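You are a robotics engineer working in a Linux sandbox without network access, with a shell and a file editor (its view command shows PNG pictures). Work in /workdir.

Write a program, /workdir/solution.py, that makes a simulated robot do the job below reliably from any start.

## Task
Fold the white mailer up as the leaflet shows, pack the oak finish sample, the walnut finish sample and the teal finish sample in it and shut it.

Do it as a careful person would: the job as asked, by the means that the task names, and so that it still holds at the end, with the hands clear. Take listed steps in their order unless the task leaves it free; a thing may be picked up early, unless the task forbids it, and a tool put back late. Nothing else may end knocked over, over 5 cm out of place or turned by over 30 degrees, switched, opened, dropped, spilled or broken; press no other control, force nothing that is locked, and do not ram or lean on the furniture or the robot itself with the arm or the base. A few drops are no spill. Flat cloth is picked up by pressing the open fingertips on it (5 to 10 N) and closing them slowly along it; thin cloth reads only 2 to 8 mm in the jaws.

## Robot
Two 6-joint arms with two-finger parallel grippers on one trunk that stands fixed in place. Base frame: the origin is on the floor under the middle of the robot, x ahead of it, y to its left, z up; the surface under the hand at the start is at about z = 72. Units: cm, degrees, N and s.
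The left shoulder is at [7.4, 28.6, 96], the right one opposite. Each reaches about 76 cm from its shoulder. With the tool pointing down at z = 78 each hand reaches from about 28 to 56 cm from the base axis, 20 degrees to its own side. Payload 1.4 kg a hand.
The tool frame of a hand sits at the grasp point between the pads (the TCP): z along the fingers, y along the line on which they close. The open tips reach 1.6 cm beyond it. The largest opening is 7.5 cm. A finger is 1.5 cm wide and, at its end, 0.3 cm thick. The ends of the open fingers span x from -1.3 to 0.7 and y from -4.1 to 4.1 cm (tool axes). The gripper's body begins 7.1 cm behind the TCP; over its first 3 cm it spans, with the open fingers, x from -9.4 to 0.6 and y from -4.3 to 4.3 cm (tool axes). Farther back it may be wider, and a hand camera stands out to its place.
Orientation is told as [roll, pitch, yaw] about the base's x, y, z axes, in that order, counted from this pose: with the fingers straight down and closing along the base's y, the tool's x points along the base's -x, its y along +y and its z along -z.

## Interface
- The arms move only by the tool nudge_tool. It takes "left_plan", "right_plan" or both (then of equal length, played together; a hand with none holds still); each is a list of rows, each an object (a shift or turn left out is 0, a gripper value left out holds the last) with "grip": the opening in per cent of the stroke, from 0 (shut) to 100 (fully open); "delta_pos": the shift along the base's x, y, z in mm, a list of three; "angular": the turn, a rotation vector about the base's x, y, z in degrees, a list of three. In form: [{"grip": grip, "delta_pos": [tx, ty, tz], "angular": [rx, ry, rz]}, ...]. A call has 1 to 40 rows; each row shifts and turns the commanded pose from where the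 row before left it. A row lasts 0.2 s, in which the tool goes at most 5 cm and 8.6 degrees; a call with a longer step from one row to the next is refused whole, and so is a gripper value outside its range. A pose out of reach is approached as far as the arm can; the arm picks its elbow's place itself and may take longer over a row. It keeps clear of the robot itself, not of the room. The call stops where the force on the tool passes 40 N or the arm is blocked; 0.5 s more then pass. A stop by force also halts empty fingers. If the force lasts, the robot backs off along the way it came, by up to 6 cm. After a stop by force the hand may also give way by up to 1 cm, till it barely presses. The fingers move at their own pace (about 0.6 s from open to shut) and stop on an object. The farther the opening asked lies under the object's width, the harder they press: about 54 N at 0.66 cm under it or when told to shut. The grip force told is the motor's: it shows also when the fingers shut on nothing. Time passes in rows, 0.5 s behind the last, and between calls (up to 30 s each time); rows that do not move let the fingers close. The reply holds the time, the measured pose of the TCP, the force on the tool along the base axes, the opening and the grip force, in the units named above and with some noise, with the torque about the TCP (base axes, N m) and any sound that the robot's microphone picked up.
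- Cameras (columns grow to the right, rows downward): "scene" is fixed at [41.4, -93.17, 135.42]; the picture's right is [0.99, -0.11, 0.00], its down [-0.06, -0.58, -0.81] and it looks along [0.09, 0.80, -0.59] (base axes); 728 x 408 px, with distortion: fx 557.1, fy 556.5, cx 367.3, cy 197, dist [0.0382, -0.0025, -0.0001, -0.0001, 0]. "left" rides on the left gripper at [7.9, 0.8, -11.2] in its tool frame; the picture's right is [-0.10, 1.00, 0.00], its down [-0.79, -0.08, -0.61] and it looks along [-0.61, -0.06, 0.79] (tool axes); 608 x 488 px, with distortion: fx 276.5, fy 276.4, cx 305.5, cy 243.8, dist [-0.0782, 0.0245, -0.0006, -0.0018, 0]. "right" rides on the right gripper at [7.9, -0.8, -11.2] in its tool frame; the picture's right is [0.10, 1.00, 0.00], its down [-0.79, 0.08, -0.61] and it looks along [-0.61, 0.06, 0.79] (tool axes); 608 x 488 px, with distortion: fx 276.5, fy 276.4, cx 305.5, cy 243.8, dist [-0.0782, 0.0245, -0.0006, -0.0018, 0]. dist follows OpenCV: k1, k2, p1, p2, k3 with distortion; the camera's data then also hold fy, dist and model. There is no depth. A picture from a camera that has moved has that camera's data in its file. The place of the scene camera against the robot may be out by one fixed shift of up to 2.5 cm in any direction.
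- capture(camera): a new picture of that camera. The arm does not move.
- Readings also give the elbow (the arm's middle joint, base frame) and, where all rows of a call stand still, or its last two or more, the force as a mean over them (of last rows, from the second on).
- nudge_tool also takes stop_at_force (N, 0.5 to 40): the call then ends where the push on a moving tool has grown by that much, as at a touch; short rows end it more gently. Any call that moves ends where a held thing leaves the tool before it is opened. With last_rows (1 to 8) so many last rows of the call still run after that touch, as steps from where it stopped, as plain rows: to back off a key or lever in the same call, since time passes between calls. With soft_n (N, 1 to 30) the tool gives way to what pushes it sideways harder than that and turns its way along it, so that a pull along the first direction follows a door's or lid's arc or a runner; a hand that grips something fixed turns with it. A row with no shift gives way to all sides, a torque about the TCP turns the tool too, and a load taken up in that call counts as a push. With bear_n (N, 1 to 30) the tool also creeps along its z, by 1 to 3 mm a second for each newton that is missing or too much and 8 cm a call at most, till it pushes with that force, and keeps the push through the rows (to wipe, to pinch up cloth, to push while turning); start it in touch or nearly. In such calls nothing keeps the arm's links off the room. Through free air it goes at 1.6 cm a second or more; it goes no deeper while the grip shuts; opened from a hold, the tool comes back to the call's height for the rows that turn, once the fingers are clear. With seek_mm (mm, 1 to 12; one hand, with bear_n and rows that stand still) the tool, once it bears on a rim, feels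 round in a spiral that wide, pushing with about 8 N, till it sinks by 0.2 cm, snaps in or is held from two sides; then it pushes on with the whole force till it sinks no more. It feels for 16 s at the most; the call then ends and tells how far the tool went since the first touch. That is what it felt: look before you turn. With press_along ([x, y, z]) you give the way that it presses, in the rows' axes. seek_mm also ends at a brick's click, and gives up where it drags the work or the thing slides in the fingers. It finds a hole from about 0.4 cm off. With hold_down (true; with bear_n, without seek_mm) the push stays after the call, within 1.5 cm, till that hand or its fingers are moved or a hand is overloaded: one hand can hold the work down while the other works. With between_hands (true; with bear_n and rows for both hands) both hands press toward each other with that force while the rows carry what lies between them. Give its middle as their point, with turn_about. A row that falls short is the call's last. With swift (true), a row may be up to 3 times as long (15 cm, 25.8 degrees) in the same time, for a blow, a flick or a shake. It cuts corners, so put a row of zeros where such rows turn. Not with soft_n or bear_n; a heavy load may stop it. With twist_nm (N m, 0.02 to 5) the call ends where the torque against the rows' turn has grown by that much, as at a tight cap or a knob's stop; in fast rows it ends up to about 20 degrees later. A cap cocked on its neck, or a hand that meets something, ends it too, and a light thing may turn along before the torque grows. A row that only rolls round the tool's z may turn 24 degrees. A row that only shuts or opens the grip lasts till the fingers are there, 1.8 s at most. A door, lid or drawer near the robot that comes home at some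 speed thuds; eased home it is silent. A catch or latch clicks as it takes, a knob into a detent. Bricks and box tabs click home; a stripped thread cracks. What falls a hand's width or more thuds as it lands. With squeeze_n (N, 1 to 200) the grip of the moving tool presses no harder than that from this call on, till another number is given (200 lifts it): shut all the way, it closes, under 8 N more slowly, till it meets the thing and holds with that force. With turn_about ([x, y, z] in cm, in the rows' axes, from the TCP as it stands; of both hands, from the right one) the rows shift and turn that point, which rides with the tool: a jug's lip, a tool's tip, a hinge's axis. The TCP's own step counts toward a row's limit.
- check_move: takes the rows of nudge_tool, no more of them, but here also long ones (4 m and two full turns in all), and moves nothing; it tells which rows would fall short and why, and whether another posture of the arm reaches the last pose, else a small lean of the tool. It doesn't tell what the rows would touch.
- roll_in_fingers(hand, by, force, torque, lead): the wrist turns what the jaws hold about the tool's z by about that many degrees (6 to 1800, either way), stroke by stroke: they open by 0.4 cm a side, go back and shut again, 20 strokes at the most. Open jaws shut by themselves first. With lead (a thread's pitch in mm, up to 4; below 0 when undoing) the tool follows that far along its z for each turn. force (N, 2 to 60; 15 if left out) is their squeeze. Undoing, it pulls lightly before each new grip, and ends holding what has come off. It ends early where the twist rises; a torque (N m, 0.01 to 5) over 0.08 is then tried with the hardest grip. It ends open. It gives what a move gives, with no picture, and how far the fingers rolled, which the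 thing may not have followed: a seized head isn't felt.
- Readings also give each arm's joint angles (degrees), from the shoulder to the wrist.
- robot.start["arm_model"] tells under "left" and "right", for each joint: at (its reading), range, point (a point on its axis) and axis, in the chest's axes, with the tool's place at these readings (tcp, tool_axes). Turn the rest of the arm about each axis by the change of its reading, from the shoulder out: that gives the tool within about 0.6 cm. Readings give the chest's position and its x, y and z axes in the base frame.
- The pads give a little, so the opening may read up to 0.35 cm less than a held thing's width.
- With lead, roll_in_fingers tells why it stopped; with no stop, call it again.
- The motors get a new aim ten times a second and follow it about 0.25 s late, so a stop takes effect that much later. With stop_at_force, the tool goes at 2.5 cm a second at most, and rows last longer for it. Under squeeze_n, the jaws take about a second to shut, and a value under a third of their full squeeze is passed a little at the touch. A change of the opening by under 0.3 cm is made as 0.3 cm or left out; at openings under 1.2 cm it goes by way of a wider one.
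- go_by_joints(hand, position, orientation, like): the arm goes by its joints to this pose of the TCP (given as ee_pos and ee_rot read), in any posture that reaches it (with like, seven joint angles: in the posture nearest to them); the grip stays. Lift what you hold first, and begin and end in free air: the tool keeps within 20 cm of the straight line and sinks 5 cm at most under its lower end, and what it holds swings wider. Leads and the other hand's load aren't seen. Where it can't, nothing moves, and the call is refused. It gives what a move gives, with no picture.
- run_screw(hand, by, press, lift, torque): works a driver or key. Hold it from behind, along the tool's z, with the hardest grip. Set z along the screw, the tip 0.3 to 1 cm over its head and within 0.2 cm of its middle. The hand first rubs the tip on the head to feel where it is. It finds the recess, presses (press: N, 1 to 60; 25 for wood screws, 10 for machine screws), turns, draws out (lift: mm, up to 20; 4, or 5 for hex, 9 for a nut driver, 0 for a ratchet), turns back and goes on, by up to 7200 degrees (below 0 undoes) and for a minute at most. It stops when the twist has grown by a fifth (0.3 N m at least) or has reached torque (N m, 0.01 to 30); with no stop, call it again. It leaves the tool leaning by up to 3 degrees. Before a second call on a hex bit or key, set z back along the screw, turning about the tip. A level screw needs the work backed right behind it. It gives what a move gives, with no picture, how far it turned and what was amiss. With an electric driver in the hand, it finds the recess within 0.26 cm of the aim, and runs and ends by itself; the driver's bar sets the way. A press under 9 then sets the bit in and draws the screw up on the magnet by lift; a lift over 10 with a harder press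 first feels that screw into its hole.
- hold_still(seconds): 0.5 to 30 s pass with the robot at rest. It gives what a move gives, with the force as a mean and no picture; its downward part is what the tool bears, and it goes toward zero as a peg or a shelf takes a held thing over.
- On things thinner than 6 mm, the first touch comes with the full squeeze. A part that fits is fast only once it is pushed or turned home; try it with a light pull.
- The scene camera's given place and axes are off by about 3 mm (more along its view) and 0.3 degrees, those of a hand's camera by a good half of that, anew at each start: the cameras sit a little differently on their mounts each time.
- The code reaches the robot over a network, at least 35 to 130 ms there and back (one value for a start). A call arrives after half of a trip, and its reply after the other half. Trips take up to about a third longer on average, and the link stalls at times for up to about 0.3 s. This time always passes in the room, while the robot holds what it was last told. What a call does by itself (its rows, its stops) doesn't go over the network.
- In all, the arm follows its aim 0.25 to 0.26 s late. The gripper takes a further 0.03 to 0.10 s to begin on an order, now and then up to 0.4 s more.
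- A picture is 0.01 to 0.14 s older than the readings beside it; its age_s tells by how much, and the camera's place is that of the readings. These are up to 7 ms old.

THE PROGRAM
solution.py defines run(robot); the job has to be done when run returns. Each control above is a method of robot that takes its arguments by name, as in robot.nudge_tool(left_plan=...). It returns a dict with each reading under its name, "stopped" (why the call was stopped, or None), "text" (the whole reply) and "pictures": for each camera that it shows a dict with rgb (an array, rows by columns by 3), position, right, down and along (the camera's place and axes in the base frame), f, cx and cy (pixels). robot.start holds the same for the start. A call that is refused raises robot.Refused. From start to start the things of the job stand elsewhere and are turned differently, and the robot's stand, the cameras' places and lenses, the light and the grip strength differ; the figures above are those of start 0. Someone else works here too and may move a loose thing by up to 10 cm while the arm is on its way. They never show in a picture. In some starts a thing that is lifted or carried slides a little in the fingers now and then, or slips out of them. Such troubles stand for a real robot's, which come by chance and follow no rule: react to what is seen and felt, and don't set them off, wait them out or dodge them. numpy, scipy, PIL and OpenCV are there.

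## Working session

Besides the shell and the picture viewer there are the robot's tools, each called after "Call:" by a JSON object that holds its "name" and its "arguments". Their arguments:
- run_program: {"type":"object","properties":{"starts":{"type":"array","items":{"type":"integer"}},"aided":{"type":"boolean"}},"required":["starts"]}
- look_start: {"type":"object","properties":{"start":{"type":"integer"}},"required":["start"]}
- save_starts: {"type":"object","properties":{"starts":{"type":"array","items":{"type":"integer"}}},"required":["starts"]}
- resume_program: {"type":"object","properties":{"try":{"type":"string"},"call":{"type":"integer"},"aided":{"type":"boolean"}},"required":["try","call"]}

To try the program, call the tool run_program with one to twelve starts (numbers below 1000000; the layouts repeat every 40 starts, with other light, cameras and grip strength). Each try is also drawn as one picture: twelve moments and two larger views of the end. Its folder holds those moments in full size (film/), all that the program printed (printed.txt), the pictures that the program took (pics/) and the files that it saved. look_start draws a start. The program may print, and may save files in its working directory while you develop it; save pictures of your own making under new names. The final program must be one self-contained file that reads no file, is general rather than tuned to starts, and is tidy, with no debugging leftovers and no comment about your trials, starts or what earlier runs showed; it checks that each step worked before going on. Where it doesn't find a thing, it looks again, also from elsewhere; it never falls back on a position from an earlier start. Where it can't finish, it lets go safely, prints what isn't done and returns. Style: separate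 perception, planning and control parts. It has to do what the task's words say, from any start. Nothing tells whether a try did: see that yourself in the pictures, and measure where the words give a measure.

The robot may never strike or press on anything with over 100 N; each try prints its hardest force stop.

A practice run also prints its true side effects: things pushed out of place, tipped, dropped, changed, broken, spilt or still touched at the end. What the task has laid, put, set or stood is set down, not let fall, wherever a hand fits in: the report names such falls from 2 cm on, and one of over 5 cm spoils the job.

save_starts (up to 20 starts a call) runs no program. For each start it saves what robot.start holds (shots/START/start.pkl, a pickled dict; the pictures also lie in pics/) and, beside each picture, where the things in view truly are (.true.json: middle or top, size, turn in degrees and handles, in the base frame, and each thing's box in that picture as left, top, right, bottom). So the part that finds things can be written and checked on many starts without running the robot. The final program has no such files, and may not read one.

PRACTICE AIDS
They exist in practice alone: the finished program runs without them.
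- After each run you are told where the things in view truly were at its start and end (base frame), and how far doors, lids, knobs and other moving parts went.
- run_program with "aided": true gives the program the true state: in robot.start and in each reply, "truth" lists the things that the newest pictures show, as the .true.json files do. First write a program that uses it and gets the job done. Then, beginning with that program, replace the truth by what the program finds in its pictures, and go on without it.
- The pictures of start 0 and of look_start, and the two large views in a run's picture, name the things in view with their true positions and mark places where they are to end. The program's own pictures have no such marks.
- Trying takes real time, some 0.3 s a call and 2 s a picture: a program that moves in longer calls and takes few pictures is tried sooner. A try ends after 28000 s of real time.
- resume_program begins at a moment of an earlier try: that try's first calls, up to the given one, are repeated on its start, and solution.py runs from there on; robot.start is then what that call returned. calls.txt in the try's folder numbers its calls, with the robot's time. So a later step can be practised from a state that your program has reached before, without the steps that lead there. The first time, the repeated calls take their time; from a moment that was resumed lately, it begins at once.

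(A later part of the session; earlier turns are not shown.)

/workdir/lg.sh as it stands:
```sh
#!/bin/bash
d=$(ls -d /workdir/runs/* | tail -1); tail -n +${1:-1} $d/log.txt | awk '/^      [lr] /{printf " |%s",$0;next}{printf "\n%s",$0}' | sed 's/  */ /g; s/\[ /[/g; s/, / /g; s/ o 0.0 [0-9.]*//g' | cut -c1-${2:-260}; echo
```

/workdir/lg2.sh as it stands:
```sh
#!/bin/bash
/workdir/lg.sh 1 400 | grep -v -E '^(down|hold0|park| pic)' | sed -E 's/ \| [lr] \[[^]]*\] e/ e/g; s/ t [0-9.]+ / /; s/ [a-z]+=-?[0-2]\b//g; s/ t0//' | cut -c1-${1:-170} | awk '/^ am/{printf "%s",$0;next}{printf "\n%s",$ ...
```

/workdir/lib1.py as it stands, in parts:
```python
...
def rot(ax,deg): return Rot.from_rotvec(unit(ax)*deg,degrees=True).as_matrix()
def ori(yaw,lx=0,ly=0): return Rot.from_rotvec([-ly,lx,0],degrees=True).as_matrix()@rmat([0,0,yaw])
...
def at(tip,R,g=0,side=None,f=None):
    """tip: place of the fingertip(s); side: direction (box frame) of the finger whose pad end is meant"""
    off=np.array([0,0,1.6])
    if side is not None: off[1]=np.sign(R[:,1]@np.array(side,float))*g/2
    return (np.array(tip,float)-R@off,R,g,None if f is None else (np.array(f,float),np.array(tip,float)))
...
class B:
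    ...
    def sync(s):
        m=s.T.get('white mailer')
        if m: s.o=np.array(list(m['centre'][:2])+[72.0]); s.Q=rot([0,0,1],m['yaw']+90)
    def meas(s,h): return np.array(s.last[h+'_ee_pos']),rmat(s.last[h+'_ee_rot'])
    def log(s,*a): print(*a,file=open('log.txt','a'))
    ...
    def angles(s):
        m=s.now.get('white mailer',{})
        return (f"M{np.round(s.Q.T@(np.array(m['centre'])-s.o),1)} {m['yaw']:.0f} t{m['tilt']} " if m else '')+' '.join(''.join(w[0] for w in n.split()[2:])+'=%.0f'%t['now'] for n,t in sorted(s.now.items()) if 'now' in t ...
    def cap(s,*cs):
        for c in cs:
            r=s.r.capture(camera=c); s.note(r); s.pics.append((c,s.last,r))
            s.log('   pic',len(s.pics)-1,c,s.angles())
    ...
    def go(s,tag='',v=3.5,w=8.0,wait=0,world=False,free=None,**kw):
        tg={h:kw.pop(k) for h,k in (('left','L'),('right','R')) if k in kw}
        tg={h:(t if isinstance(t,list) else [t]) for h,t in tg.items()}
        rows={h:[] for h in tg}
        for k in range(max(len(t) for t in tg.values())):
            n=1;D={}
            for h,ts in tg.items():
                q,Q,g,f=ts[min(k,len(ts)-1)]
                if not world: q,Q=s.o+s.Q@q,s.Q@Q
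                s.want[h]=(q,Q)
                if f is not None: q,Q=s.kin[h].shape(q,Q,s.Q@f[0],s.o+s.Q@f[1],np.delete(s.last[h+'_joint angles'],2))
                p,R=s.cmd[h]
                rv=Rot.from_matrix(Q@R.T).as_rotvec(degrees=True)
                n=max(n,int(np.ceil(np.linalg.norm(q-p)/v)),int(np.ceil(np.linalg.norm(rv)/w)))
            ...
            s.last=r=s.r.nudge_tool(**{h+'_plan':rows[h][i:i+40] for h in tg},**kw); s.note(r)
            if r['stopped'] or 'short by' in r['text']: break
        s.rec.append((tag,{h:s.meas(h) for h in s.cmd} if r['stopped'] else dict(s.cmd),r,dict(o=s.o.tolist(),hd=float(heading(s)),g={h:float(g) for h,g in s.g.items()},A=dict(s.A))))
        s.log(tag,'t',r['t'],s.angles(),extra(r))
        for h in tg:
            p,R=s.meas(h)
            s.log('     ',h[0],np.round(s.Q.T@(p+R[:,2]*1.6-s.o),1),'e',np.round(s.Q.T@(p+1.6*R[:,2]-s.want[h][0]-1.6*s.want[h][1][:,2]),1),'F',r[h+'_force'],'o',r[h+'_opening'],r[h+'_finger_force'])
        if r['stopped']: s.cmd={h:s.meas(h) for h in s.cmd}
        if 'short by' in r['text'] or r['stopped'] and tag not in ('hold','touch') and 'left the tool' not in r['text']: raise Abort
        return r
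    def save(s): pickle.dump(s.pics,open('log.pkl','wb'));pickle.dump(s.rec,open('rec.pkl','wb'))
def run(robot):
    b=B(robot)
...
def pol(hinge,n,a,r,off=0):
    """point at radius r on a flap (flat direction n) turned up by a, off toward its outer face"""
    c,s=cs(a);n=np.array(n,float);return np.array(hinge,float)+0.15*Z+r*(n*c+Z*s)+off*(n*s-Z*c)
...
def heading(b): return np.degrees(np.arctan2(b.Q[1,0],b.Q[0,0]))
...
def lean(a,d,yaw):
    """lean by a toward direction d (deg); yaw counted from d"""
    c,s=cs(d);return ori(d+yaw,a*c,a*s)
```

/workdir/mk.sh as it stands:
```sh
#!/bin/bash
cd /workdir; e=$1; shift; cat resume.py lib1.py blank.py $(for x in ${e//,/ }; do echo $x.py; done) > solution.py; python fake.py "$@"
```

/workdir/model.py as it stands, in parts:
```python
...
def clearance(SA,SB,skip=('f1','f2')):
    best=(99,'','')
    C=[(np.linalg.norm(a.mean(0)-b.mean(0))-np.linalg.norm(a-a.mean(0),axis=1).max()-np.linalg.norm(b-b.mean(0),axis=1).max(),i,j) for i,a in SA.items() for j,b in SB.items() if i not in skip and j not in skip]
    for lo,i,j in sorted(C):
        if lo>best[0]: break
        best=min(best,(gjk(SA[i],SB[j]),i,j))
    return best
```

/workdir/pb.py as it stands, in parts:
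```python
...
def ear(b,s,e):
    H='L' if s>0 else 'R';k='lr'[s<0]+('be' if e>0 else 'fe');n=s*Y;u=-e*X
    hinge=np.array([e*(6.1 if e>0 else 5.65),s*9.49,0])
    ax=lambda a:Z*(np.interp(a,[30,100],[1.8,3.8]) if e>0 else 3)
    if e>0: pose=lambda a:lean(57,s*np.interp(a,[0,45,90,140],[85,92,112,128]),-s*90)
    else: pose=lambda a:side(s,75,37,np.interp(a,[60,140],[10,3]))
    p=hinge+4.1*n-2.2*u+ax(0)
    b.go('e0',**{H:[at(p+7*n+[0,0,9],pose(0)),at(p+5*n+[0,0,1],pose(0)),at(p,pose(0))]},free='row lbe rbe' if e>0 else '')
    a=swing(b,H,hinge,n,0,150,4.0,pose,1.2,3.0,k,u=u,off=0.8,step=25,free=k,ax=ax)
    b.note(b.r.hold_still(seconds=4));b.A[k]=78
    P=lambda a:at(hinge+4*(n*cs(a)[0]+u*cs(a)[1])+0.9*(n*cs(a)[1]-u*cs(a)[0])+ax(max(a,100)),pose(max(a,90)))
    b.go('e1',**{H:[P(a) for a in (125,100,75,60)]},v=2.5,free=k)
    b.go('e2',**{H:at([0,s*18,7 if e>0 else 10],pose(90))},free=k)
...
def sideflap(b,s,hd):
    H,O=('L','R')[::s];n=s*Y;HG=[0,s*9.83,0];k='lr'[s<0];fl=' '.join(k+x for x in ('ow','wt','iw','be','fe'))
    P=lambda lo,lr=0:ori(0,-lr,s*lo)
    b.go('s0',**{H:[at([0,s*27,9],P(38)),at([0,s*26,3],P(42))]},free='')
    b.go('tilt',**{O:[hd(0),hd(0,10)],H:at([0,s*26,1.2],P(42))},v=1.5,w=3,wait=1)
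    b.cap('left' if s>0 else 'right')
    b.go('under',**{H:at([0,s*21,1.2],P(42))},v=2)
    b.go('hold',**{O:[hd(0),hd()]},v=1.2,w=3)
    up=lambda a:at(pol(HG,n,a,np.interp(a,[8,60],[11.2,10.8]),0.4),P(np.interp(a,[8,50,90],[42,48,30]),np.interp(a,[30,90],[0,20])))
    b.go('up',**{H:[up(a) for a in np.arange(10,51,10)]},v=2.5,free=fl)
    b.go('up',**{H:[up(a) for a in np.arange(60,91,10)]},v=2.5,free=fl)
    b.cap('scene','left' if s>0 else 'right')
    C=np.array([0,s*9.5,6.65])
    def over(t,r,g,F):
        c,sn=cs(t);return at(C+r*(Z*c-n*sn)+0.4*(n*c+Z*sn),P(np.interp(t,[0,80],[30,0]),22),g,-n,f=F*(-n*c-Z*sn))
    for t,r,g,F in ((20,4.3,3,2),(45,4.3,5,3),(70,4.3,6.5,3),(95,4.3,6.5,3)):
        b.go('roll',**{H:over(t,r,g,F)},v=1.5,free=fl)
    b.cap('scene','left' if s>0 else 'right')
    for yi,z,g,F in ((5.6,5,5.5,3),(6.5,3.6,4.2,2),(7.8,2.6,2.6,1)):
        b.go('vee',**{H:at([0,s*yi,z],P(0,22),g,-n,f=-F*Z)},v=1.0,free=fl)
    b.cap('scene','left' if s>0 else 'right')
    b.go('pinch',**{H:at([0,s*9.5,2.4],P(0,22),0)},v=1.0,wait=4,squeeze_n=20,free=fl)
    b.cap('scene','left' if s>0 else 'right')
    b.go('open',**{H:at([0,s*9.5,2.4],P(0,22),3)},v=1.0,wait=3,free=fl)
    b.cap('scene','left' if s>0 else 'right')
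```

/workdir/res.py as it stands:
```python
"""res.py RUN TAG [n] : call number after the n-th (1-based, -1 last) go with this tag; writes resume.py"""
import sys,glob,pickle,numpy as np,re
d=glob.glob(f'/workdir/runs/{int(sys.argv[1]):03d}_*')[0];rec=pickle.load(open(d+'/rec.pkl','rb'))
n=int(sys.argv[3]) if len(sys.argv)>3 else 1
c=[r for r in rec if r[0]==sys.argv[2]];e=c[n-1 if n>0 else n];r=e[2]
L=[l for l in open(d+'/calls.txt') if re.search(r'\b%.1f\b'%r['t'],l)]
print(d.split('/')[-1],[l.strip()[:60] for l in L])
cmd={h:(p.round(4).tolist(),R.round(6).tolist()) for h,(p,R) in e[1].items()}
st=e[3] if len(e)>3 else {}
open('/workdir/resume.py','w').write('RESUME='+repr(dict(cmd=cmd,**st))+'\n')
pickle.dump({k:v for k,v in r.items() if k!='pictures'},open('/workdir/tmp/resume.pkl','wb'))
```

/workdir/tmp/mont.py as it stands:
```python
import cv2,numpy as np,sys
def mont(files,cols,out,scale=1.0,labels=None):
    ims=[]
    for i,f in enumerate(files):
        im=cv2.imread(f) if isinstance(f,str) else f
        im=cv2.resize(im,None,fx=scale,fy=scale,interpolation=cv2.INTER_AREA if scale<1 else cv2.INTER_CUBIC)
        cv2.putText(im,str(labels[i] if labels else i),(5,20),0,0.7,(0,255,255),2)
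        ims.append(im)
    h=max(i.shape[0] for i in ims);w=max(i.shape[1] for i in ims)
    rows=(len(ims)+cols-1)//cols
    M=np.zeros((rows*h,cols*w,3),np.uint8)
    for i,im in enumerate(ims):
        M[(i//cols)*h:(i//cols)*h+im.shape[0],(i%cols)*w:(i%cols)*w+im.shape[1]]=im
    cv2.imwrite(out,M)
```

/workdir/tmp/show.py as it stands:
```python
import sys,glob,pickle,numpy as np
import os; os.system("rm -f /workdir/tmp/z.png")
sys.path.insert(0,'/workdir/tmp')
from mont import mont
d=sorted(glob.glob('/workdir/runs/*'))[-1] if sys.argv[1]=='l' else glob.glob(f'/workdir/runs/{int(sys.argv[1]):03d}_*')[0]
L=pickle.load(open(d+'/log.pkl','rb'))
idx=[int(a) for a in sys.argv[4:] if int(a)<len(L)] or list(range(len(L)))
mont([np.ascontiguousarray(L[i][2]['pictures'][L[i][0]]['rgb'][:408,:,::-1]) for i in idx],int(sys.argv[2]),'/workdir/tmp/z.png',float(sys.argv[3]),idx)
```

```bash
cd /workdir; python res.py 049 hold 5; cat resume.py
python - <<'E'
s=open('lib1.py').read()
s=s.replace("""        tg={h:(t if isinstance(t,list) else [t]) for h,t in tg.items()}
        rows=""","""        tg={h:(t if isinstance(t,list) else [t]) for h,t in tg.items()}
        if not world: s.lt=dict(getattr(s,'lt',{}),**{h:t[-1] for h,t in tg.items()})
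        else: s.lt={h:t for h,t in getattr(s,'lt',{}).items() if h not in tg}
        rows=""")
s=s.replace("""'left the tool' not in r['text']: raise Abort
        return r""","""'left the tool' not in r['text']: raise Abort
        if 'left the tool' in r['text']:
            t=r['text'];r=dict(s.go(tag,v,w,wait,False,free,**{h[0].upper():t for h,t in s.lt.items()},**kw));r['text']+=t
        return r""")
open('lib1.py','w').write(s)
s=open('pb.py').read()
i=s.index("    b.cap('scene','left' if s>0 else 'right')\n    b.go('pinch'")
s=s[:i]+'''def palm(s,F,g,z=7.4,l=51,px=-3.0,y=8.9):
    R=ori(0,-l,0);c=np.array([px,s*y,z]);return (c-R@[0.6,0,-7.1],R,g,(-F*Z,c))
def lock(b,s):
    H='L' if s>0 else 'R';k='lr'[s<0];fl=' '.join(k+x for x in ('ow','wt','iw','be','fe'))+' base';nf=not b.fake
    b.go('palm',**{H:palm(s,0,2.2,8.7)},v=1,w=4,wait=2,free=fl)
    for F in (8,15,22,28):
        r=b.go('hold',**{H:palm(s,F*nf,1.25)},v=0.7,w=3,wait=3,squeeze_n=30,free=fl)
        if 'click' in r['text']: return True
def wallholder(s):
    c=np.array([0,s*9.83,0])
    def hd(N=12,roll=0):
        p,R,g,(f,t)=palm(s,N,0,7.3,y=9.3);Q=rot(X,-s*roll);t=t+3*X
        return (c+Q@(p-c),Q@R,0,(f,c+Q@(t-c)))
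    return hd
'''
s=s.replace("    b.cap('left' if s>0 else 'right')\n","").replace("    b.cap('scene','left' if s>0 else 'right')\n","")
open('pb.py','w').write(s)
E
cat > e10.py <<'E'
def main(b):
    b.A=dict(fw=90,bw=90,rbe=90,rfe=90,row=90,rwt=90,riw=90)
    s=1;P=lean(48,s*103,-s*90)
    W=lambda a,y=11.8:at(pol([5.65,s*y,0],X,a,11,1.1),P)
    hd=wallholder(-1)
    b.go('rb2',L=[W(80),W(80,18),at([2,21,11],P)],v=2.5,free='llw')
    b.go('hold',R=hd(12),v=0.7,w=2,wait=3,squeeze_n=30)
    b.cap('scene');b.sync()
    ear(b,1,1);ear(b,1,-1)
    b.cap('scene');b.sync()
    sideflap(b,1,hd)
    b.cap('scene')
    lock(b,1)
    b.go('hold',L=palm(1,3,1.25),v=0.7,w=2,wait=2)
    b.cap('scene','left','right')
E
./mk.sh pb,e10 21 -v
```

```text
049_start21 ['151 282.3 s nudge_tool']
RESUME={'cmd': {'left': ([45.0514, 23.6663, 83.9105], [[-0.954629, -0.253219, 0.156727], [-0.285673, 0.630036, -0.722112], [0.084109, -0.734122, -0.673788]]), 'right': ([37.7107, -3.4611, 67.2277], [[-0.795049, -0.086998, 0.600274], [-0.189611, 0.975709, -0.109725], [-0.576147, -0.201055, -0.792232]])}, 'o': [41.6, 11.2, 72.0], 'hd': 2.0, 'g': {'left': 0.0, 'right': 0.0}, 'A': {'fw': 90, 'bw': 84, 'rbe': 90, 'rfe': 90, 'row': 90, 'rwt': 90, 'riw': 90}}
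   rb2 ik0.0 arms 14.2 f2 root plat 15.4 cam low 13.1 rail card 2.4 l.f2 lid l[-24  44  89  56  43 -13] lim31
   hold ik0.0 arms 24.6 f2 m5 plat 7.5 x13 low 1.6 cam  r[ 48  51 108  -8 121  33] lim56
!! e0 ik1.6 arms 23.0 f2 rail plat 18.3 cam low 2.9 rail card 2.4 l.f1 low l[-14  73  61  63  35 -20] lim0
   lbe ik0.0 arms 22.0 f2 rail plat 17.0 cam low 2.9 rail card 1.3 l.f1 low l[-15  63  82  47  34 -15] lim31
   lbe ik0.0 arms 20.7 f2 rail plat 14.2 cam low 3.2 rail card 1.6 l.f1 low l[-15  56  97  32  33  -6] lim31
   lbe ik0.0 arms 19.0 f2 rail plat 11.3 cam low 3.9 rail card 2.3 l.f1 low l[-15  47 117   3  34  16] lim31
   lbe ik0.0 arms 17.1 f2 rail plat 9.9 cam low 4.6 rail card 2.1 l.rail llw l[-12  42 131 -22  39  36] lim34
   lbe ik0.0 arms 14.7 cam m5 plat 9.9 cam low 4.9 rail card 1.3 l.rail llw l[ -8  41 139 -40  45  50] lim36
!! lbe ik0.0 arms 12.1 cam m5 plat 10.4 cam low 4.9 rail card 0.2 l.rail llw l[ -4  42 140 -48  51  58] lim35
   e1 ik0.0 arms 14.8 cam m5 plat 9.8 cam low 4.9 rail card 1.4 l.rail llw l[-16  44 123  -7  35  24] lim33
   e2 ik0.0 arms 20.5 f2 m5 plat 7.0 cam low 6.0 rail card 4.4 l.f1 low l[-27  37 123  16  33   5] lim31
   e0 ik0.0 arms 13.9 root m5 plat 6.2 cam low 5.6 cam card 1.3 l.f1 lfe l[ -3  15 151  -1  54 -65] lim24
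   lfe ik0.0 arms 13.1 root m5 plat 9.7 cam low 5.6 cam card 2.3 l.f2 low l[ -3  20 143   2  54 -65] lim27
   lfe ik0.0 arms 12.3 root m5 plat 12.4 cam low 5.6 cam card 2.3 l.f2 low l[ -2  22 139   3  55 -64] lim34
   lfe ik0.0 arms 11.0 rail m5 plat 13.6 cam low 5.7 cam card 1.9 l.f1 lbe l[  0  24 135   4  55 -61] lim38
   lfe ik0.0 arms 9.3 rail m5 plat 14.6 cam low 5.7 cam card 1.4 l.f1 lbe l[  3  26 132   7  55 -59] lim42
   lfe ik0.0 arms 7.7 rail m5 plat 15.1 cam low 5.8 cam card 1.6 l.f1 lbe l[  6  27 130   8  56 -56] lim44
!! lfe ik0.0 arms 6.3 rail m5 plat 14.7 cam low 5.8 cam card 0.5 l.m5 tuck l[  9  27 130   7  56 -53] lim45
   e1 ik0.0 arms 7.7 rail m5 plat 14.0 cam low 5.7 cam card 1.6 l.rail lid l[ -1  24 135   7  54 -64] lim40
   e2 ik0.0 arms 13.9 rail m5 plat 15.2 cam low 8.1 cam card 3.0 l.rail llw l[-12  18 121  36  53 -78] lim40
   s0 ik0.0 arms 19.6 rail m5 plat 12.0 x13 low 6.6 rail card 3.7 l.f2 liw l[-30  53  91  54  52 -29] lim26
   tilt ik0.0 arms 31.7 f2 rail plat 10.5 cam low 0.3 cam  l[-30  56  91  52  52 -29] lim34 r[ 44  46 112 -26 111  31] lim57
   under ik0.0 arms 28.1 f2 rail plat 11.6 cam low 4.8 rail  l[-23  52  99  43  50 -20] lim39
!! hold ik0.0 arms 26.9 f2 rail plat 10.5 x13 low 0.2 cam  r[ 47  52 108 -11 117  27] lim59
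   up ik0.0 arms 21.9 f2 m5 plat 10.4 cam low 5.2 rail card 5.2 l.f2 llw l[-20  37 109  39  42 -15] lim40
   up ik0.0 arms 14.2 rail m5 plat 10.2 cam low 12.5 rail card 2.3 l.f2 llw l[ -1  13 129  12  63  13] lim44
   roll ik0.0 arms 11.8 f2 m5 plat 10.0 cam low 15.3 root card 1.1 l.root tuck l[  4  12 130  10  72  16] lim45
!! roll ik0.0 arms 9.0 root m5 plat 9.9 cam low 14.9 root card 0.0 l.root tuck l[ 11  14 128  13  83  20] lim46
!! roll ik0.0 arms 7.1 f2 m5 plat 9.7 cam low 14.5 root card 0.2 l.root tuck l[ 16  18 125  17  95  23] lim49
!! roll ik0.0 arms 7.0 root m5 plat 9.1 cam low 13.0 root card 0.3 l.root llw l[ 18  22 124  17 100  24] lim51
!! vee ik0.0 arms 7.3 root m5 plat 8.6 cam low 11.4 root card 0.0 l.m5 tuck l[ 18  25 125  13 100  25] lim50
!! vee ik0.0 arms 7.9 rail m5 plat 8.5 cam low 10.3 root card 0.0 l.m5 tuck l[ 18  26 126   9 100  24] lim49
!! vee ik0.0 arms 8.7 rail m5 plat 8.6 cam low 9.5 root card 0.0 l.m5 tuck l[ 17  28 127   6  99  24] lim48
!! palm ik0.0 arms 8.3 rail m5 plat 8.6 cam low 2.7 cam card 0.0 l.m5 tuck l[ 21  29 144 -40 112  20] lim31
   hold ik0.0 arms 8.1 m5 m5 plat 10.2 cam low 1.4 cam card 1.0 l.f1 bw l[ 21  32 144 -43 112  20] lim31
   hold ik0.0 arms 8.1 m5 m5 plat 10.4 cam low 1.4 cam card 1.0 l.f1 bw l[ 21  32 144 -43 112  20] lim31
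   hold ik0.0 arms 8.1 m5 m5 plat 10.4 cam low 1.4 cam card 1.0 l.f1 bw l[ 21  32 144 -43 112  20] lim31
   hold ik0.0 arms 8.1 m5 m5 plat 10.4 cam low 1.4 cam card 1.0 l.f1 bw l[ 21  32 144 -43 112  20] lim31
   hold ik0.0 arms 7.9 m5 m5 plat 9.7 cam low 1.0 cam  l[ 21  33 145 -42 112  20] lim30
time 66
```

```bash
cd /workdir; cat model.py; sed -i 's/P(np.interp(t,\[0,80\],\[30,0\]),22)/P(np.interp(t,[0,80],[30,0]),32)/; s/at(\[0,s\*yi,z\],P(0,22)/at([0.3,s*yi,z],P(0,33)/; s/np.interp(a,\[30,90\],\[0,20\])/np.interp(a,[30,90],[0,26])/; s/at(p+7\*n+\[0,0,9\],pose(0)),at(p+5\*n+\[0,0,1\],pose(0))/at(p+6*n+[-2,0,5],pose(0)),at(p+4.5*n+[0,0,1],pose(0))/; s/side(s,75,37,np.interp(a,\[60,140\],\[10,3\]))/side(s,75,37,10)/' pb.py; ./mk.sh pb,e10 21
```

```text
import numpy as np, cv2, pickle
from scipy.spatial.transform import Rotation as Rot
R0=np.diag([-1.,1,-1])
def rmat(rpy): return Rot.from_euler('xyz',rpy,degrees=True).as_matrix()@R0
def unit(v): v=np.array(v,float); return v/np.linalg.norm(v)
def rot(ax,deg):
    x,y,z=unit(ax);a=np.radians(deg);K=np.array([[0,-z,y],[z,0,-x],[-y,x,0]]);return np.eye(3)+np.sin(a)*K+(1-np.cos(a))*K@K
def frame(z,x):
    z=unit(z); x=unit(np.array(x,float)-z*np.dot(x,z)); return np.column_stack([x,np.cross(z,x),z])
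def H(R=np.eye(3),p=(0,0,0)):
    T=np.eye(4);T[:3,:3]=R;T[:3,3]=p;return T
def about(p,ax,deg):
    R=rot(ax,deg);return H(R,p-R@p)
def ap(T,P): return np.asarray(P)@T[:3,:3].T+T[:3,3]
AM=pickle.load(open('/workdir/shots/0/start.pkl','rb'))['arm_model']
J=[0,1,3,4,5,6]
class Kin:
    def __init__(s,h,am=AM):
        m=am[h];s.q0=np.array(m['at'])[J];s.lim=np.array(m['range'])[J]
        s.pt=np.array(m['point'])[J]+[0,0,96];s.ax=np.array([unit(m['axis'][j]) for j in J])
        s.T0=H(Rot.from_matrix(np.array(m['tool_axes']).T).as_matrix(),np.array(m['tcp'])+[0,0,96])
    def chain(s,q):
        T=np.eye(4);P=[];A=[]
        for i in range(6):
            P.append(ap(T,s.pt[i]));A.append(T[:3,:3]@s.ax[i]);T=T@about(s.pt[i],s.ax[i],q[i]-s.q0[i])
        return T@s.T0,np.array(P),np.array(A)
    def ik(s,T,q=None,it=40):
        q=s.q0.copy() if q is None else np.array(q,float)
        for k in range(it):
            F,P,A=s.chain(q)
            e=np.r_[T[:3,3]-F[:3,3],20*Rot.from_matrix(T[:3,:3]@F[:3,:3].T).as_rotvec()]
            if np.linalg.norm(e)<0.01: break
            Jm=np.vstack([np.cross(A,F[:3,3]-P).T,20*A.T])
            d=np.degrees(np.linalg.solve(Jm.T@Jm+0.5*np.eye(6),Jm.T@e));d*=min(1,25/np.abs(d).max())
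            q=np.clip(q+d,s.lim[:,0],s.lim[:,1])
        return q,np.linalg.norm(e)
KIN={h:Kin(h) for h in ('left','right')}
def box(x,y,z): return np.array([[a,b,c] for a in x for b in y for c in z],float)
def cyl(a,b,r,n=10):
    d=unit(b-a);u=unit(np.cross(d,[0.3,0.5,0.81]));v=np.cross(d,u);t=np.arange(n)*2*np.pi/n
    ring=r*(np.outer(np.cos(t),u)+np.outer(np.sin(t),v));return np.vstack([a+ring,b+ring])
def finger(o,sg):
    P=[]
    for z,x0,x1,t in [(1.6,-0.6,0.65,0.25),(-3.5,-5.2,0.65,1.45),(-6.9,-6.5,0.65,2.35)]:
        P+=[[x,sg*(o/2+y),z] for x in (x0,x1) for y in (0,t)]
    return np.array(P)
def hand_shapes(o):
    return dict(f1=finger(o,1),f2=finger(o,-1),root=box((-9.6,0.6),(-o/2-2.3,o/2+2.3),(-6.3,-7.6)),rail=box((-9.4,0.6),(-4.3,4.3),(-7.1,-10.1)),
      motor=cyl(np.array([-4.35,0,-10]),np.array([-4.35,0,-20.]),3.0),rod=box((-2,9),(-.6,.6),(-11,-12.2)),cam=box((7.7,11.2),(-2,2),(-10.6,-14.3)))
def arm_shapes(h,q,o):
    T,P,A=KIN[h].chain(q);S={k:ap(T,v) for k,v in hand_shapes(o).items()}
    w5=ap(T,[-4.35,0,-16.66]);d=unit(P[4]-w5)
    S['m5']=cyl(w5+3*d,w5+9.3*d,3.1)
    S['m4']=cyl(P[3]-3.6*A[3],P[3]+3.6*A[3],3.2)
    S['l4']=np.vstack([cyl(P[3]-3*A[3],P[3]+3*A[3],2.5),cyl(w5+3*d,w5+8*d,2.8)])
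    f=unit(P[3]-P[2]);n=np.cross(A[2],f);n*=np.sign(np.dot(n,P[2]-P[1]))
    k=P[2]+f*4+n*5.5
    S['fore']=cyl(k,P[3],3.0);S['elbow']=np.vstack([cyl(P[2]-4*A[2],P[2]+4*A[2],3.5),cyl(k-3.5*A[2],k+3.5*A[2],3.2)]);S['upper']=cyl(P[1],P[2],3.3)
    return S
def gjk(A,B):
    """distance of two convex hulls (Frank-Wolfe w/ line search; 0 if they meet)"""
    v=A.mean(0)-B.mean(0)
    for i in range(200):
        w=A[np.argmin(A@v)]-B[np.argmax(B@v)];n=np.linalg.norm(v)
        if n<0.02: return 0.
        if n-w@v/n<0.03: break
        d=w-v;v=v+np.clip(-v@d/(d@d),0,1)*d
    return float(np.linalg.norm(v))
def clearance(SA,SB,skip=('f1','f2')):
    best=(99,'','')
    C=[(np.linalg.norm(a.mean(0)-b.mean(0))-np.linalg.norm(a-a.mean(0),axis=1).max()-np.linalg.norm(b-b.mean(0),axis=1).max(),i,j) for i,a in SA.items() for j,b in SB.items() if i not in skip and j not in skip]
    for lo,i,j in sorted(C):
        if lo>best[0]: break
        best=min(best,(gjk(SA[i],SB[j]),i,j))
    return best
!! lbe ik0.0 arms 12.1 cam m5 plat 10.4 cam low 4.9 rail card 0.2 l.rail llw l[ -4  42 140 -48  51  58] lim35
!! lfe ik0.0 arms 6.3 root m5 plat 13.4 cam low 5.6 cam card 0.3 l.f2 fw l[ 10  24 138  -5  59 -50] lim37
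!! hold ik0.0 arms 26.9 f2 rail plat 10.5 x13 low 0.2 cam  r[ 47  52 108 -11 117  27] lim59
time 65
```

Call:
{"name": "resume_program", "arguments": {"try": "049_start21", "call": 151, "aided": true}}

```text
start 21: the program ran to its end; ended at 359 s after 48 calls; force stops 0; side effects: sample mailer right side is still touched; sample mailer right inner is still touched; sample mailer right roll is still touched; sample mailer left side is still touched; picture: runs/051_start21/film.png
truly, at the start (base frame, cm): white mailer middle [40.7, 5.3, 72.1], turned -67.0 degrees; oak finish sample middle [36.9, -24.5, 74.2], turned -94.0 degrees; white mailer inside top [41.0, 5.5, 72.3], turned -67.0 degrees; walnut finish sample middle [45.8, -25.0, 74.2], turned -94.0 degrees; teal finish sample middle [54.8, -25.6, 74.2], turned -94.0 degrees; white mailer front wall middle [32.5, 1.8, 72.1], turned to 0.0 degrees (shut 90.0, open 0.0); white mailer left front ear middle [27.9, 12.9, 72.1], turned to -0.0 degrees (shut 90.0, open 0.0); sample board middle [45.8, -25.0, 72.7], turned -94.0 degrees; white mailer right front ear middle [37.3, -9.2, 72.1], turned to -0.0 degrees (shut 90.0, open 0.0); white mailer left outer wall middle [35.5, 17.3, 72.1], turned to -0.0 degrees (shut 90.0, open 0.0); white mailer right inner wall middle [48.6, -13.3, 72.1], turned to 0.0 degrees (shut 90.0, open 0.0); white mailer left wall top middle [34.1, 20.6, 72.1], turned to 0.0 degrees (shut 90.0, open 0.0); white mailer right wall top middle [47.2, -10.0, 72.1], turned to 0.0 degrees (shut 90.0, open 0.0); white mailer right outer wall middle [45.8, -6.7, 72.1], turned to -0.0 degrees (shut 90.0, open 0.0); white mailer left inner wall middle [32.7,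 23.9, 72.1], turned to 0.0 degrees (shut 90.0, open 0.0); white mailer back wall middle [48.9, 8.8, 72.1], turned to -0.0 degrees (shut 90.0, open 0.0)
truly, at the end (base frame, cm): white mailer middle [46.1, 8.6, 72.2], turned -89.0 degrees; teal finish sample middle [54.8, -25.6, 74.2], turned -94.0 degrees; white mailer right inner wall middle [46.3, -0.6, 75.4], turned to 89.4 degrees (shut 90.0, open 0.0); white mailer right outer wall middle [46.3, -1.2, 75.4], turned to 90.4 degrees (shut 90.0, open 0.0); white mailer left front ear middle [42.7, 18.0, 75.3], turned to 89.5 degrees (shut 90.0, open 0.0); white mailer right wall top middle [46.3, -0.9, 78.6], turned to 91.1 degrees (shut 90.0, open 0.0); white mailer right front ear middle [43.1, -1.0, 75.3], turned to 89.9 degrees (shut 90.0, open 0.0); white mailer left outer wall middle [45.9, 18.4, 75.4], turned to 89.2 degrees (shut 90.0, open 0.0); white mailer left wall top middle [45.9, 18.4, 79.0], turned to 12.8 degrees (shut 90.0, open 0.0); white mailer left inner wall middle [45.9, 17.1, 82.3], turned to 11.4 degrees (shut 90.0, open 0.0); white mailer right lid wing middle [52.1, -2.4, 84.2], turned to 1.4 degrees (shut 90.0, open 0.0); white mailer back wall middle [51.8, 8.7, 75.4], turned to 89.1 degrees (shut 90.0, open 0.0); white mailer front wall middle [40.4, 8.5, 75.4], turned to 89.6 degrees (shut 90.0, open 0.0); white mailer left lid wing middle [51.5, 19.8, 84.2], turned to 5.1 degrees (shut 90.0, open 0.0); white mailer lid middle [52.0, 8.7, 84.2], turned to -0.4 degrees (shut 90.0, open 0.0); white mailer tuck flap middle [52.1, 8.7, 92.5], turned to 0.0 degrees (shut 90.0, open 0.0)
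truly, parts that move: white mailer front wall turns from 90 (shut) to 0 (open) degrees: 0 at the start, 0 to 91.2 on the way, 89.6 at the end; white mailer left front ear turns from 90 (shut) to 0 (open) degrees: -0 at the start, -1 to 148.2 on the way, 89.5 at the end; white mailer right front ear turns from 90 (shut) to 0 (open) degrees: -0 at the start, -0 to 90 on the way, 89.9 at the end; white mailer left outer wall turns from 90 (shut) to 0 (open) degrees: -0 at the start, -0 to 90.4 on the way, 89.2 at the end; white mailer right inner wall turns from 90 (shut) to 0 (open) degrees: 0 at the start, 0 to 114.4 on the way, 89.4 at the end; white mailer left wall top turns from 90 (shut) to 0 (open) degrees: 0 at the start, 0 to 30.7 on the way, 12.8 at the end; white mailer right wall top turns from 90 (shut) to 0 (open) degrees: 0 at the start, 0 to 91.1 on the way, 91.1 at the end; white mailer right outer wall turns from 90 (shut) to 0 (open) degrees: -0 at the start, -0 to 90.4 on the way, 90.4 at the end
```

```bash
cd /workdir; ./lg2.sh 200; python tmp/show.py l 2 0.8
```

```text
rb2 M[-0.1 0.4 0.1] -82 bw=91 fw=90 llw=6 rbe=90 rfe=90 riw=93 row=90 rwt=87 e [-0. -0.2 -0.1] F [1.2 0.7 0.4]
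hold M[0.5 0.6 0.1] -85 bw=91 fw=90 llw=6 rbe=90 rfe=90 riw=92 row=90 rwt=88 e [-1. 1.2 0.4] F [-6.7 0.1 14.7] o 0.88 36.1
e0 M[0. 0. 0.1] -85 bw=91 llw=6 rbe=90 rfe=90 riw=92 row=90 rwt=88 e [-0.1 0. -0.2] F [1.6 0.6 -0.1]
lbe M[-0. -0.1 0.1] -85 bw=91 lbe=31 rbe=90 rfe=90 riw=92 row=90 rwt=88 e [-0.7 -0.1 -0.7] F [0.8 0.3 0.5] am 34 rm 4.3 F 0.4
lbe M[-0. -0.1 0.1] -85 lbe=50 llw=6 rbe=90 rfe=90 riw=92 row=90 rwt=88 e [0.2 0.2 -0.5] F [1.2 1.4 -1.1] am 55 rm 3.9 F 0.7
lbe M[-0. -0.1 0.1] -85 lbe=71 llw=6 rbe=90 rfe=90 riw=92 row=90 rwt=88 e [0.1 0.1 -0.3] F [1.5 1.2 0.0] am 79 rm 4.0 F 0.8
lbe M[-0. -0.1 0.1] -85 bw=91 lbe=96 llw=6 rbe=90 rfe=90 riw=92 row=90 rwt=88 e [-0.1 -0. -0.2] F [0.7 1.6 -1.4] am 104 rm 4.2 F 0.8
lbe M[-0. -0.1 0.1] -85 bw=91 lbe=117 llw=6 rbe=90 rfe=90 riw=92 row=90 rwt=88 e [-0.1 0.1 -0.1] F [-0.7 1.3 -1.0] am 126 rm 4.0 F 1.0
lbe M[0.1 -0. 0.2] -85 bw=91 lbe=142 llw=6 rbe=90 rfe=90 riw=92 row=90 rwt=88 e [0. 0.1 0.1] F [-1.3 1.6 1.1] am 150 rm 3.9 F 1.1
e1 M[0.2 -0.1 0.2] -85 lbe=82 llw=6 rbe=90 rfe=90 riw=92 row=90 rwt=88 e [-0.1 -0. -0.1] F [-0.9 -0.8 -0.1]
e2 M[0.2 -0.1 0.2] -85 bw=91 lbe=82 rbe=90 rfe=90 riw=92 row=90 rwt=88 e [-0.2 -0.2 -0.2] F [0.3 -0.9 -1.3]
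e0 M[0.2 -0.1 0.2] -85 bw=91 fw=90 rbe=90 rfe=90 riw=92 row=90 rwt=88 e [0.1 -0.1 0.3] F [1.0 0.2 -0.8]
lfe M[0.2 -0.1 0.1] -85 bw=91 lbe=82 lfe=22 rbe=90 rfe=90 riw=92 row=90 rwt=88 e [0.3 -0.1 0.2] F [-1.1 0.8 1.3] am 29 rm 4.1 F 0.9
lfe M[0.2 -0.1 0.1] -86 bw=91 lbe=82 lfe=45 rbe=90 rfe=90 riw=92 row=90 rwt=88 e [-0.2 0. -0. ] F [-2.6 -0.1 1.2] am 52 rm 3.9 F 1.0
lfe M[0.2 -0.1 0.2] -86 bw=91 lbe=82 lfe=68 rbe=90 rfe=90 riw=92 row=90 rwt=88 e [-0.3 0.1 -0.1] F [-1.3 1.6 0.4] am 74 rm 3.9 F 1.3
lfe M[0.2 -0.1 0.2] -86 bw=91 lbe=82 lfe=95 rbe=90 rfe=90 riw=92 row=90 rwt=88 e [-0.4 0.1 -0.1] F [-1.4 1.1 0.7] am 98 rm 3.8 F 1.4
lfe M[0.2 -0.1 0.2] -86 bw=91 fw=90 lbe=82 lfe=127 rbe=90 rfe=90 riw=92 row=90 rwt=88 e [-0.5 0.1 -0.1] F [-0.4 2.2 -0.3] am 126 rm 3.8 F 1.1
lfe M[0.2 -0.1 0.2] -85 bw=91 fw=90 lbe=82 lfe=148 rbe=90 rfe=90 riw=92 row=90 rwt=88 e [-0. 0.4 -0.2] F [2.7 2.1 0.4] am 147 rm 4.1 F 1.4
lfe M[0.2 -0.1 0.2] -85 bw=91 fw=90 lbe=82 lfe=148 rbe=90 rfe=90 riw=92 row=90 rwt=88 e [0. 0.4 -0.2] F [1.9 1.6 1.1] am 147 rm 4.1 F 1.7
e1 M[0.2 -0.1 0.2] -85 bw=91 lbe=82 lfe=87 rbe=90 rfe=90 riw=92 row=90 rwt=88 e [0. 0.1 -0.1] F [0.3 0.0 -0.5]
e2 M[0.3 -0.1 0.2] -85 bw=91 fw=90 llw=6 rbe=90 rfe=90 riw=92 row=90 rwt=88 e [-0. 0.3 -0.4] F [-1.0 0.2 -1.5]
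s0 M[0. 0. 0.2] -85 bw=91 fw=90 lbe=82 rbe=90 rfe=90 riw=92 row=90 rwt=88 e [-0.1 0.2 0. ] F [0.7 0.3 -0.2]
tilt M[1.9 -0.7 1.6] -84 t9 bw=91 fw=90 lbe=81 rbe=90 rfe=90 riw=92 row=90 rwt=88 e [-0. 0.1 0.1] F [0.3 0.2 -0.2] e [0.3 0.1 0.9] F [-0.8 -0.7 4.9] o 0.88 35.6
under M[1.9 -0.7 1.6] -85 t9 bw=91 fw=90 lfe=86 rbe=90 rfe=90 riw=92 row=90 rwt=88 e [-0.3 0.2 -0.2] F [1.4 0.5 -1.9]
hold M[2.2 -0.6 0.3] -85 t1 bw=91 fw=90 lfe=86 liw=3 low=7 lwt=4 rbe=90 rfe=90 riw=92 row=90 rwt=88 e [0.1 0.2 0.4] F [0.6 0.0 13.8] o 0.88 35.3
up M[2.2 -0.6 0.3] -85 t1 bw=89 fw=90 lbe=83 lfe=86 liw=10 low=30 lwt=11 rbe=90 rfe=90 riw=92 row=90 rwt=88 e [0.1 0.7 -0.6] F [1.1 2.3 -1.0]
up M[2.3 -0.6 0.5] -86 t2 bw=89 lbe=87 lfe=87 liw=9 llw=7 low=60 lwt=9 rbe=90 rfe=90 riw=92 row=90 rwt=89 e [0.7 2.8 -0.9] F [-1.5 8.2 1.6]
roll M[2.9 -1.7 0.6] -86 t3 bw=89 lbe=87 lfe=87 liw=11 llw=9 low=58 lwt=11 rbe=90 rfe=90 riw=90 row=90 rwt=90 e [1.6 4.3 -0.3] F [-0.3 13.1 2.4] o 2.9 0.0
roll M[3. -2.8 0.3] -86 t1 bw=89 fw=90 lfe=87 liw=13 llw=11 low=58 lwt=12 rbe=90 rfe=90 riw=90 row=90 rwt=90 e [1.3 5.9 -0.1] F [-0.2 15.6 3.0] o 4.9 0.0
roll M[3. -3.3 0.1] -86 bw=89 lbe=90 lfe=90 liw=16 llw=5 low=90 lwt=13 rbe=90 rfe=90 riw=90 row=90 rwt=90 e [0.4 0.5 0.1] F [0.1 1.1 1.2] o 6.5 0.1
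roll M[3. -3.3 0.1] -86 bw=89 lbe=90 lfe=90 liw=22 llw=5 low=90 lwt=31 rbe=90 rfe=90 riw=90 row=90 rwt=90 e [0.6 1.1 0.6] F [-2.2 3.0 6.7] o 6.48 0.0
vee M[3. -3.3 0.1] -86 bw=89 lbe=90 lfe=90 liw=12 llw=5 low=90 lwt=26 rbe=90 rfe=90 riw=90 row=90 rwt=90 e [0.8 1.3 1.8] F [-8.2 5.8 20.4] o 5.62 0.1
vee M[3.2 -3.4 0.1] -88 bw=89 lbe=90 lfe=90 liw=12 llw=5 low=90 lwt=31 rbe=90 rfe=90 riw=90 row=90 rwt=90 e [1.8 0.3 3. ] F [-12.3 4.6 24.7] o 4.27 0.1
vee M[3.3 -3.5 0.1] -89 bw=89 lbe=90 lfe=90 liw=12 llw=5 low=90 lwt=24 rbe=90 rfe=90 riw=90 row=90 rwt=90 e [2.9 -0.8 3.9] F [-13.5 3.6 26.4] o 2.59 0.1
palm M[3.4 -3.5 0.2] -89 bw=89 fw=90 lbe=90 liw=16 llw=5 low=90 lwt=21 rbe=90 rfe=90 riw=90 row=90 rwt=91 e [0.5 0.4 0.3] F [-1.3 1.4 1.4] o 2.3 0.0
hold M[3.4 -3.5 0.2] -89 bw=89 fw=90 lbe=90 liw=14 llw=5 low=90 lwt=24 rbe=90 rfe=90 riw=90 row=90 rwt=91 e [0.5 0.8 0.4] F [-2.7 3.1 11.3] o 1.31 0.1
hold M[3.4 -3.5 0.2] -89 bw=89 fw=90 lbe=90 liw=11 llw=5 low=90 lwt=20 rbe=90 rfe=90 riw=90 row=90 rwt=91 e [0.3 1.1 0.2] F [-1.6 4.8 15.3] o 1.31 0.1
hold M[3.4 -3.5 0.2] -89 bw=89 fw=90 lbe=90 liw=11 llw=5 low=90 lwt=25 rbe=90 rfe=90 riw=90 row=90 rwt=91 e [0.2 1.2 0. ] F [-4.5 4.6 21.1] o 1.31 0.1
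hold M[3.4 -3.5 0.2] -89 bw=89 fw=90 lbe=90 liw=11 llw=5 low=90 lwt=11 rbe=90 rfe=90 riw=90 row=90 rwt=91 e [-0.5 1.8 -0.8] F [-2.7 5.1 23.5] o 1.31 0.1
hold M[3.4 -3.4 0.2] -89 bw=89 fw=90 lbe=90 liw=11 llw=5 low=89 lwt=13 rbe=90 rfe=90 riw=89 row=90 rwt=91 e [-2. 1. -2.] F [-1.6 0.7 0.0] o 1.35 0.1
```

View /workdir/tmp/z.png

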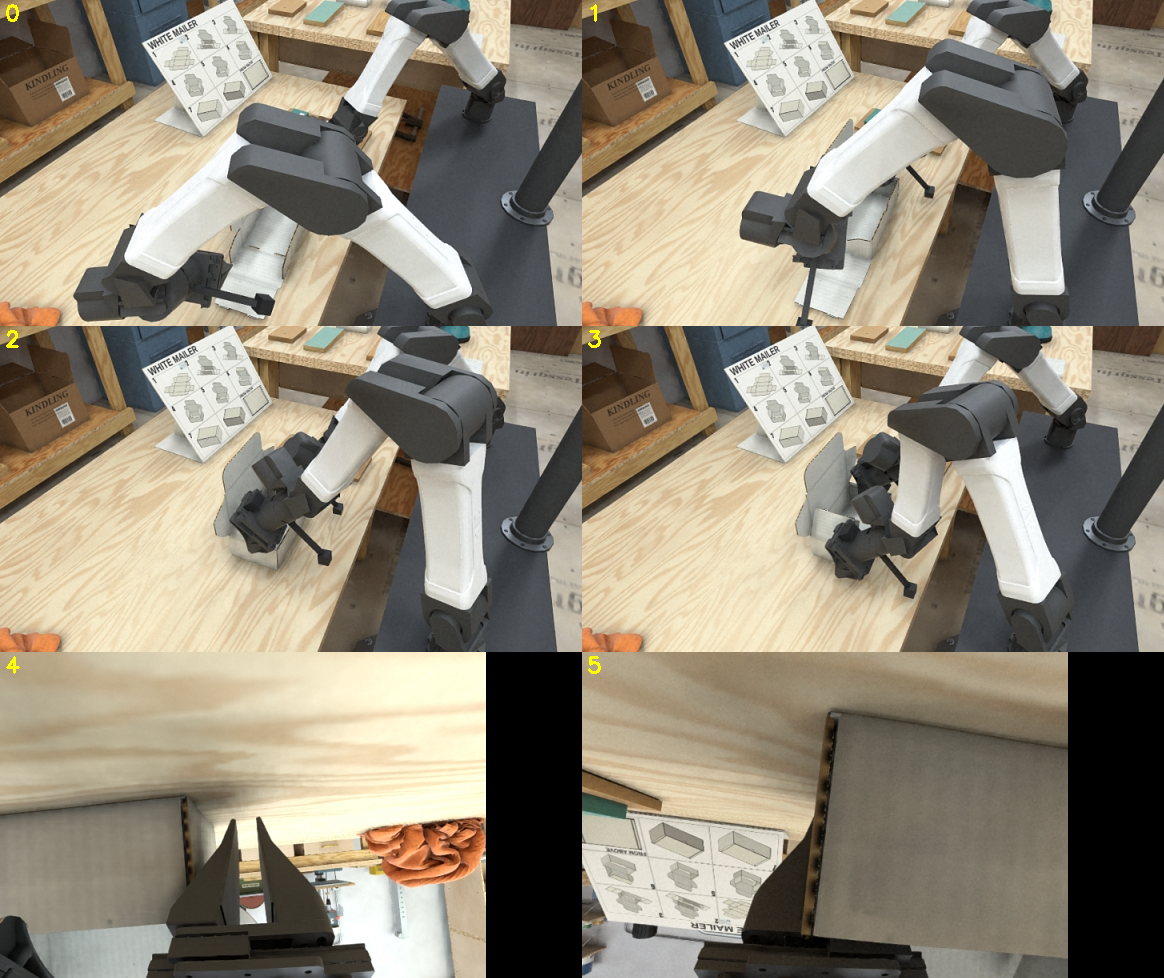

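```bash
cd /workdir
python - <<'E'
s=open('pb.py').read()
i=s.index("def wallholder")
s=s[:i]+'''def grabbed(b,s):
    h='left' if s>0 else 'right';p,R=b.meas(h);p,R=b.Q.T@(p-b.o),b.Q.T@R;c=np.array([0,s*9.83,0])
    def hd(N=12,roll=0):
        Q=rot(X,-s*roll);q=c+Q@(p-c);return (q,Q@R,0,(-N*Z,q))
    def track():
        q,Q=b.meas(h);yaw=Rot.from_matrix(Q@R.T).as_euler('xyz',degrees=True)[2]
        b.Q=rot(Z,yaw);b.o=(q-b.Q@p)*[1,1,0]+72*Z;b.log('track',b.angles(),heading(b))
    b.track=track
    return hd
def poke(b,s):
    H='L' if s>0 else 'R';P=lean(42,s*125,-s*90);k='lr'[s<0]
    b.go('pk0',**{H:at([2.5,s*13,12],P)},free=k+'lw')
    b.go('pk1',**{H:at([6,s*13,12],P,f=1.5*X)},v=1.5,wait=1,free=k+'lw')
    b.go('pk2',**{H:at([2.5,s*13,12],P)},v=2,free=k+'lw')
'''
s=s.replace("    b.go('hold',**{O:[hd(0),hd()]},v=1.2,w=3)\n","    b.go('hold',**{O:[hd(2),hd()]},v=1.2,w=3,wait=1);b.track()\n").replace("[hd(0),hd(0,10)]","[hd(2),hd(2,10)]")
open('pb.py','w').write(s)
E
cat > e10.py <<'E'
def main(b):
    b.A=dict(fw=90,bw=90,rbe=90,rfe=90,row=90,rwt=90,riw=90)
    s=1;P=lean(48,s*103,-s*90)
    W=lambda a,y=11.8:at(pol([5.65,s*y,0],X,a,11,1.1),P)
    b.go('rb2',L=[W(80),W(80,18),at([2,21,11],P)],v=2.5,free='llw')
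    b.cap('scene');b.sync()
    hd=grabbed(b,-1)
    b.go('hold',R=hd(12),v=0.7,w=2,wait=3,squeeze_n=30);b.track()
    ear(b,1,1);b.track();ear(b,1,-1);b.track();poke(b,1)
    sideflap(b,1,hd);b.track()
    lock(b,1)
    b.go('hold',L=palm(1,3,1.25),v=0.7,w=2,wait=2)
    b.cap('scene','left','right')
E
./mk.sh pb,e10 21
```

```text
!! lbe ik0.0 arms 11.3 cam m5 plat 6.7 cam low 4.9 rail card 0.2 l.rail llw l[  0  41 150 -59  55  63] lim25
!! e0 ik0.0 arms 14.3 root m5 plat 0.8 cam low 5.6 cam card 1.3 l.f1 lfe l[  3   9 161 -10  57 -57] lim14
!! lfe ik0.0 arms 6.9 root m5 plat 9.5 cam low 5.6 cam card 0.3 l.f2 fw l[ 17  19 147 -13  62 -43] lim28
!! hold ik0.0 arms 26.7 f2 m5 plat 1.1 x13 low 3.3 cam  r[ 51  53 122  -9 118  36] lim50
!! roll ik0.0 arms 10.5 f2 m5 plat 1.7 x13 low 13.4 cam card 2.5 l.root tuck l[ 19  -7 155  -8  84  30] lim20
!! roll ik0.0 arms 8.6 f2 m5 plat 1.6 x13 low 13.2 cam card 1.8 l.root tuck l[ 27  -2 151  -2  96  34] lim22
!! roll ik0.0 arms 6.9 f2 m5 plat 1.4 x13 low 12.5 cam card 1.9 l.root tuck l[ 33   4 145   5 107  38] lim27
!! roll ik0.0 arms 6.1 root m5 plat 0.9 cam low 10.8 cam card 2.1 l.root tuck l[ 35  10 143   6 112  40] lim31
!! vee ik0.0 arms 6.0 root m5 plat 0.6 cam low 8.9 cam card 2.0 l.root llw l[ 36  14 145  -1 112  40] lim30
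!! vee ik0.0 arms 6.4 f2 m5 plat 0.8 cam low 7.6 cam card 1.8 l.root llw l[ 35  17 146  -6 112  39] lim29
!! vee ik0.0 arms 7.2 rail m5 plat 0.9 cam low 6.7 cam card 1.7 l.root llw l[ 34  18 147 -10 112  39] lim28
!! palm ik0.0 arms 6.8 rail m5 plat 1.2 cam low 2.7 cam card 1.0 l.f2 bw l[ 37  23 153 -37 124  33] lim22
time 69
```

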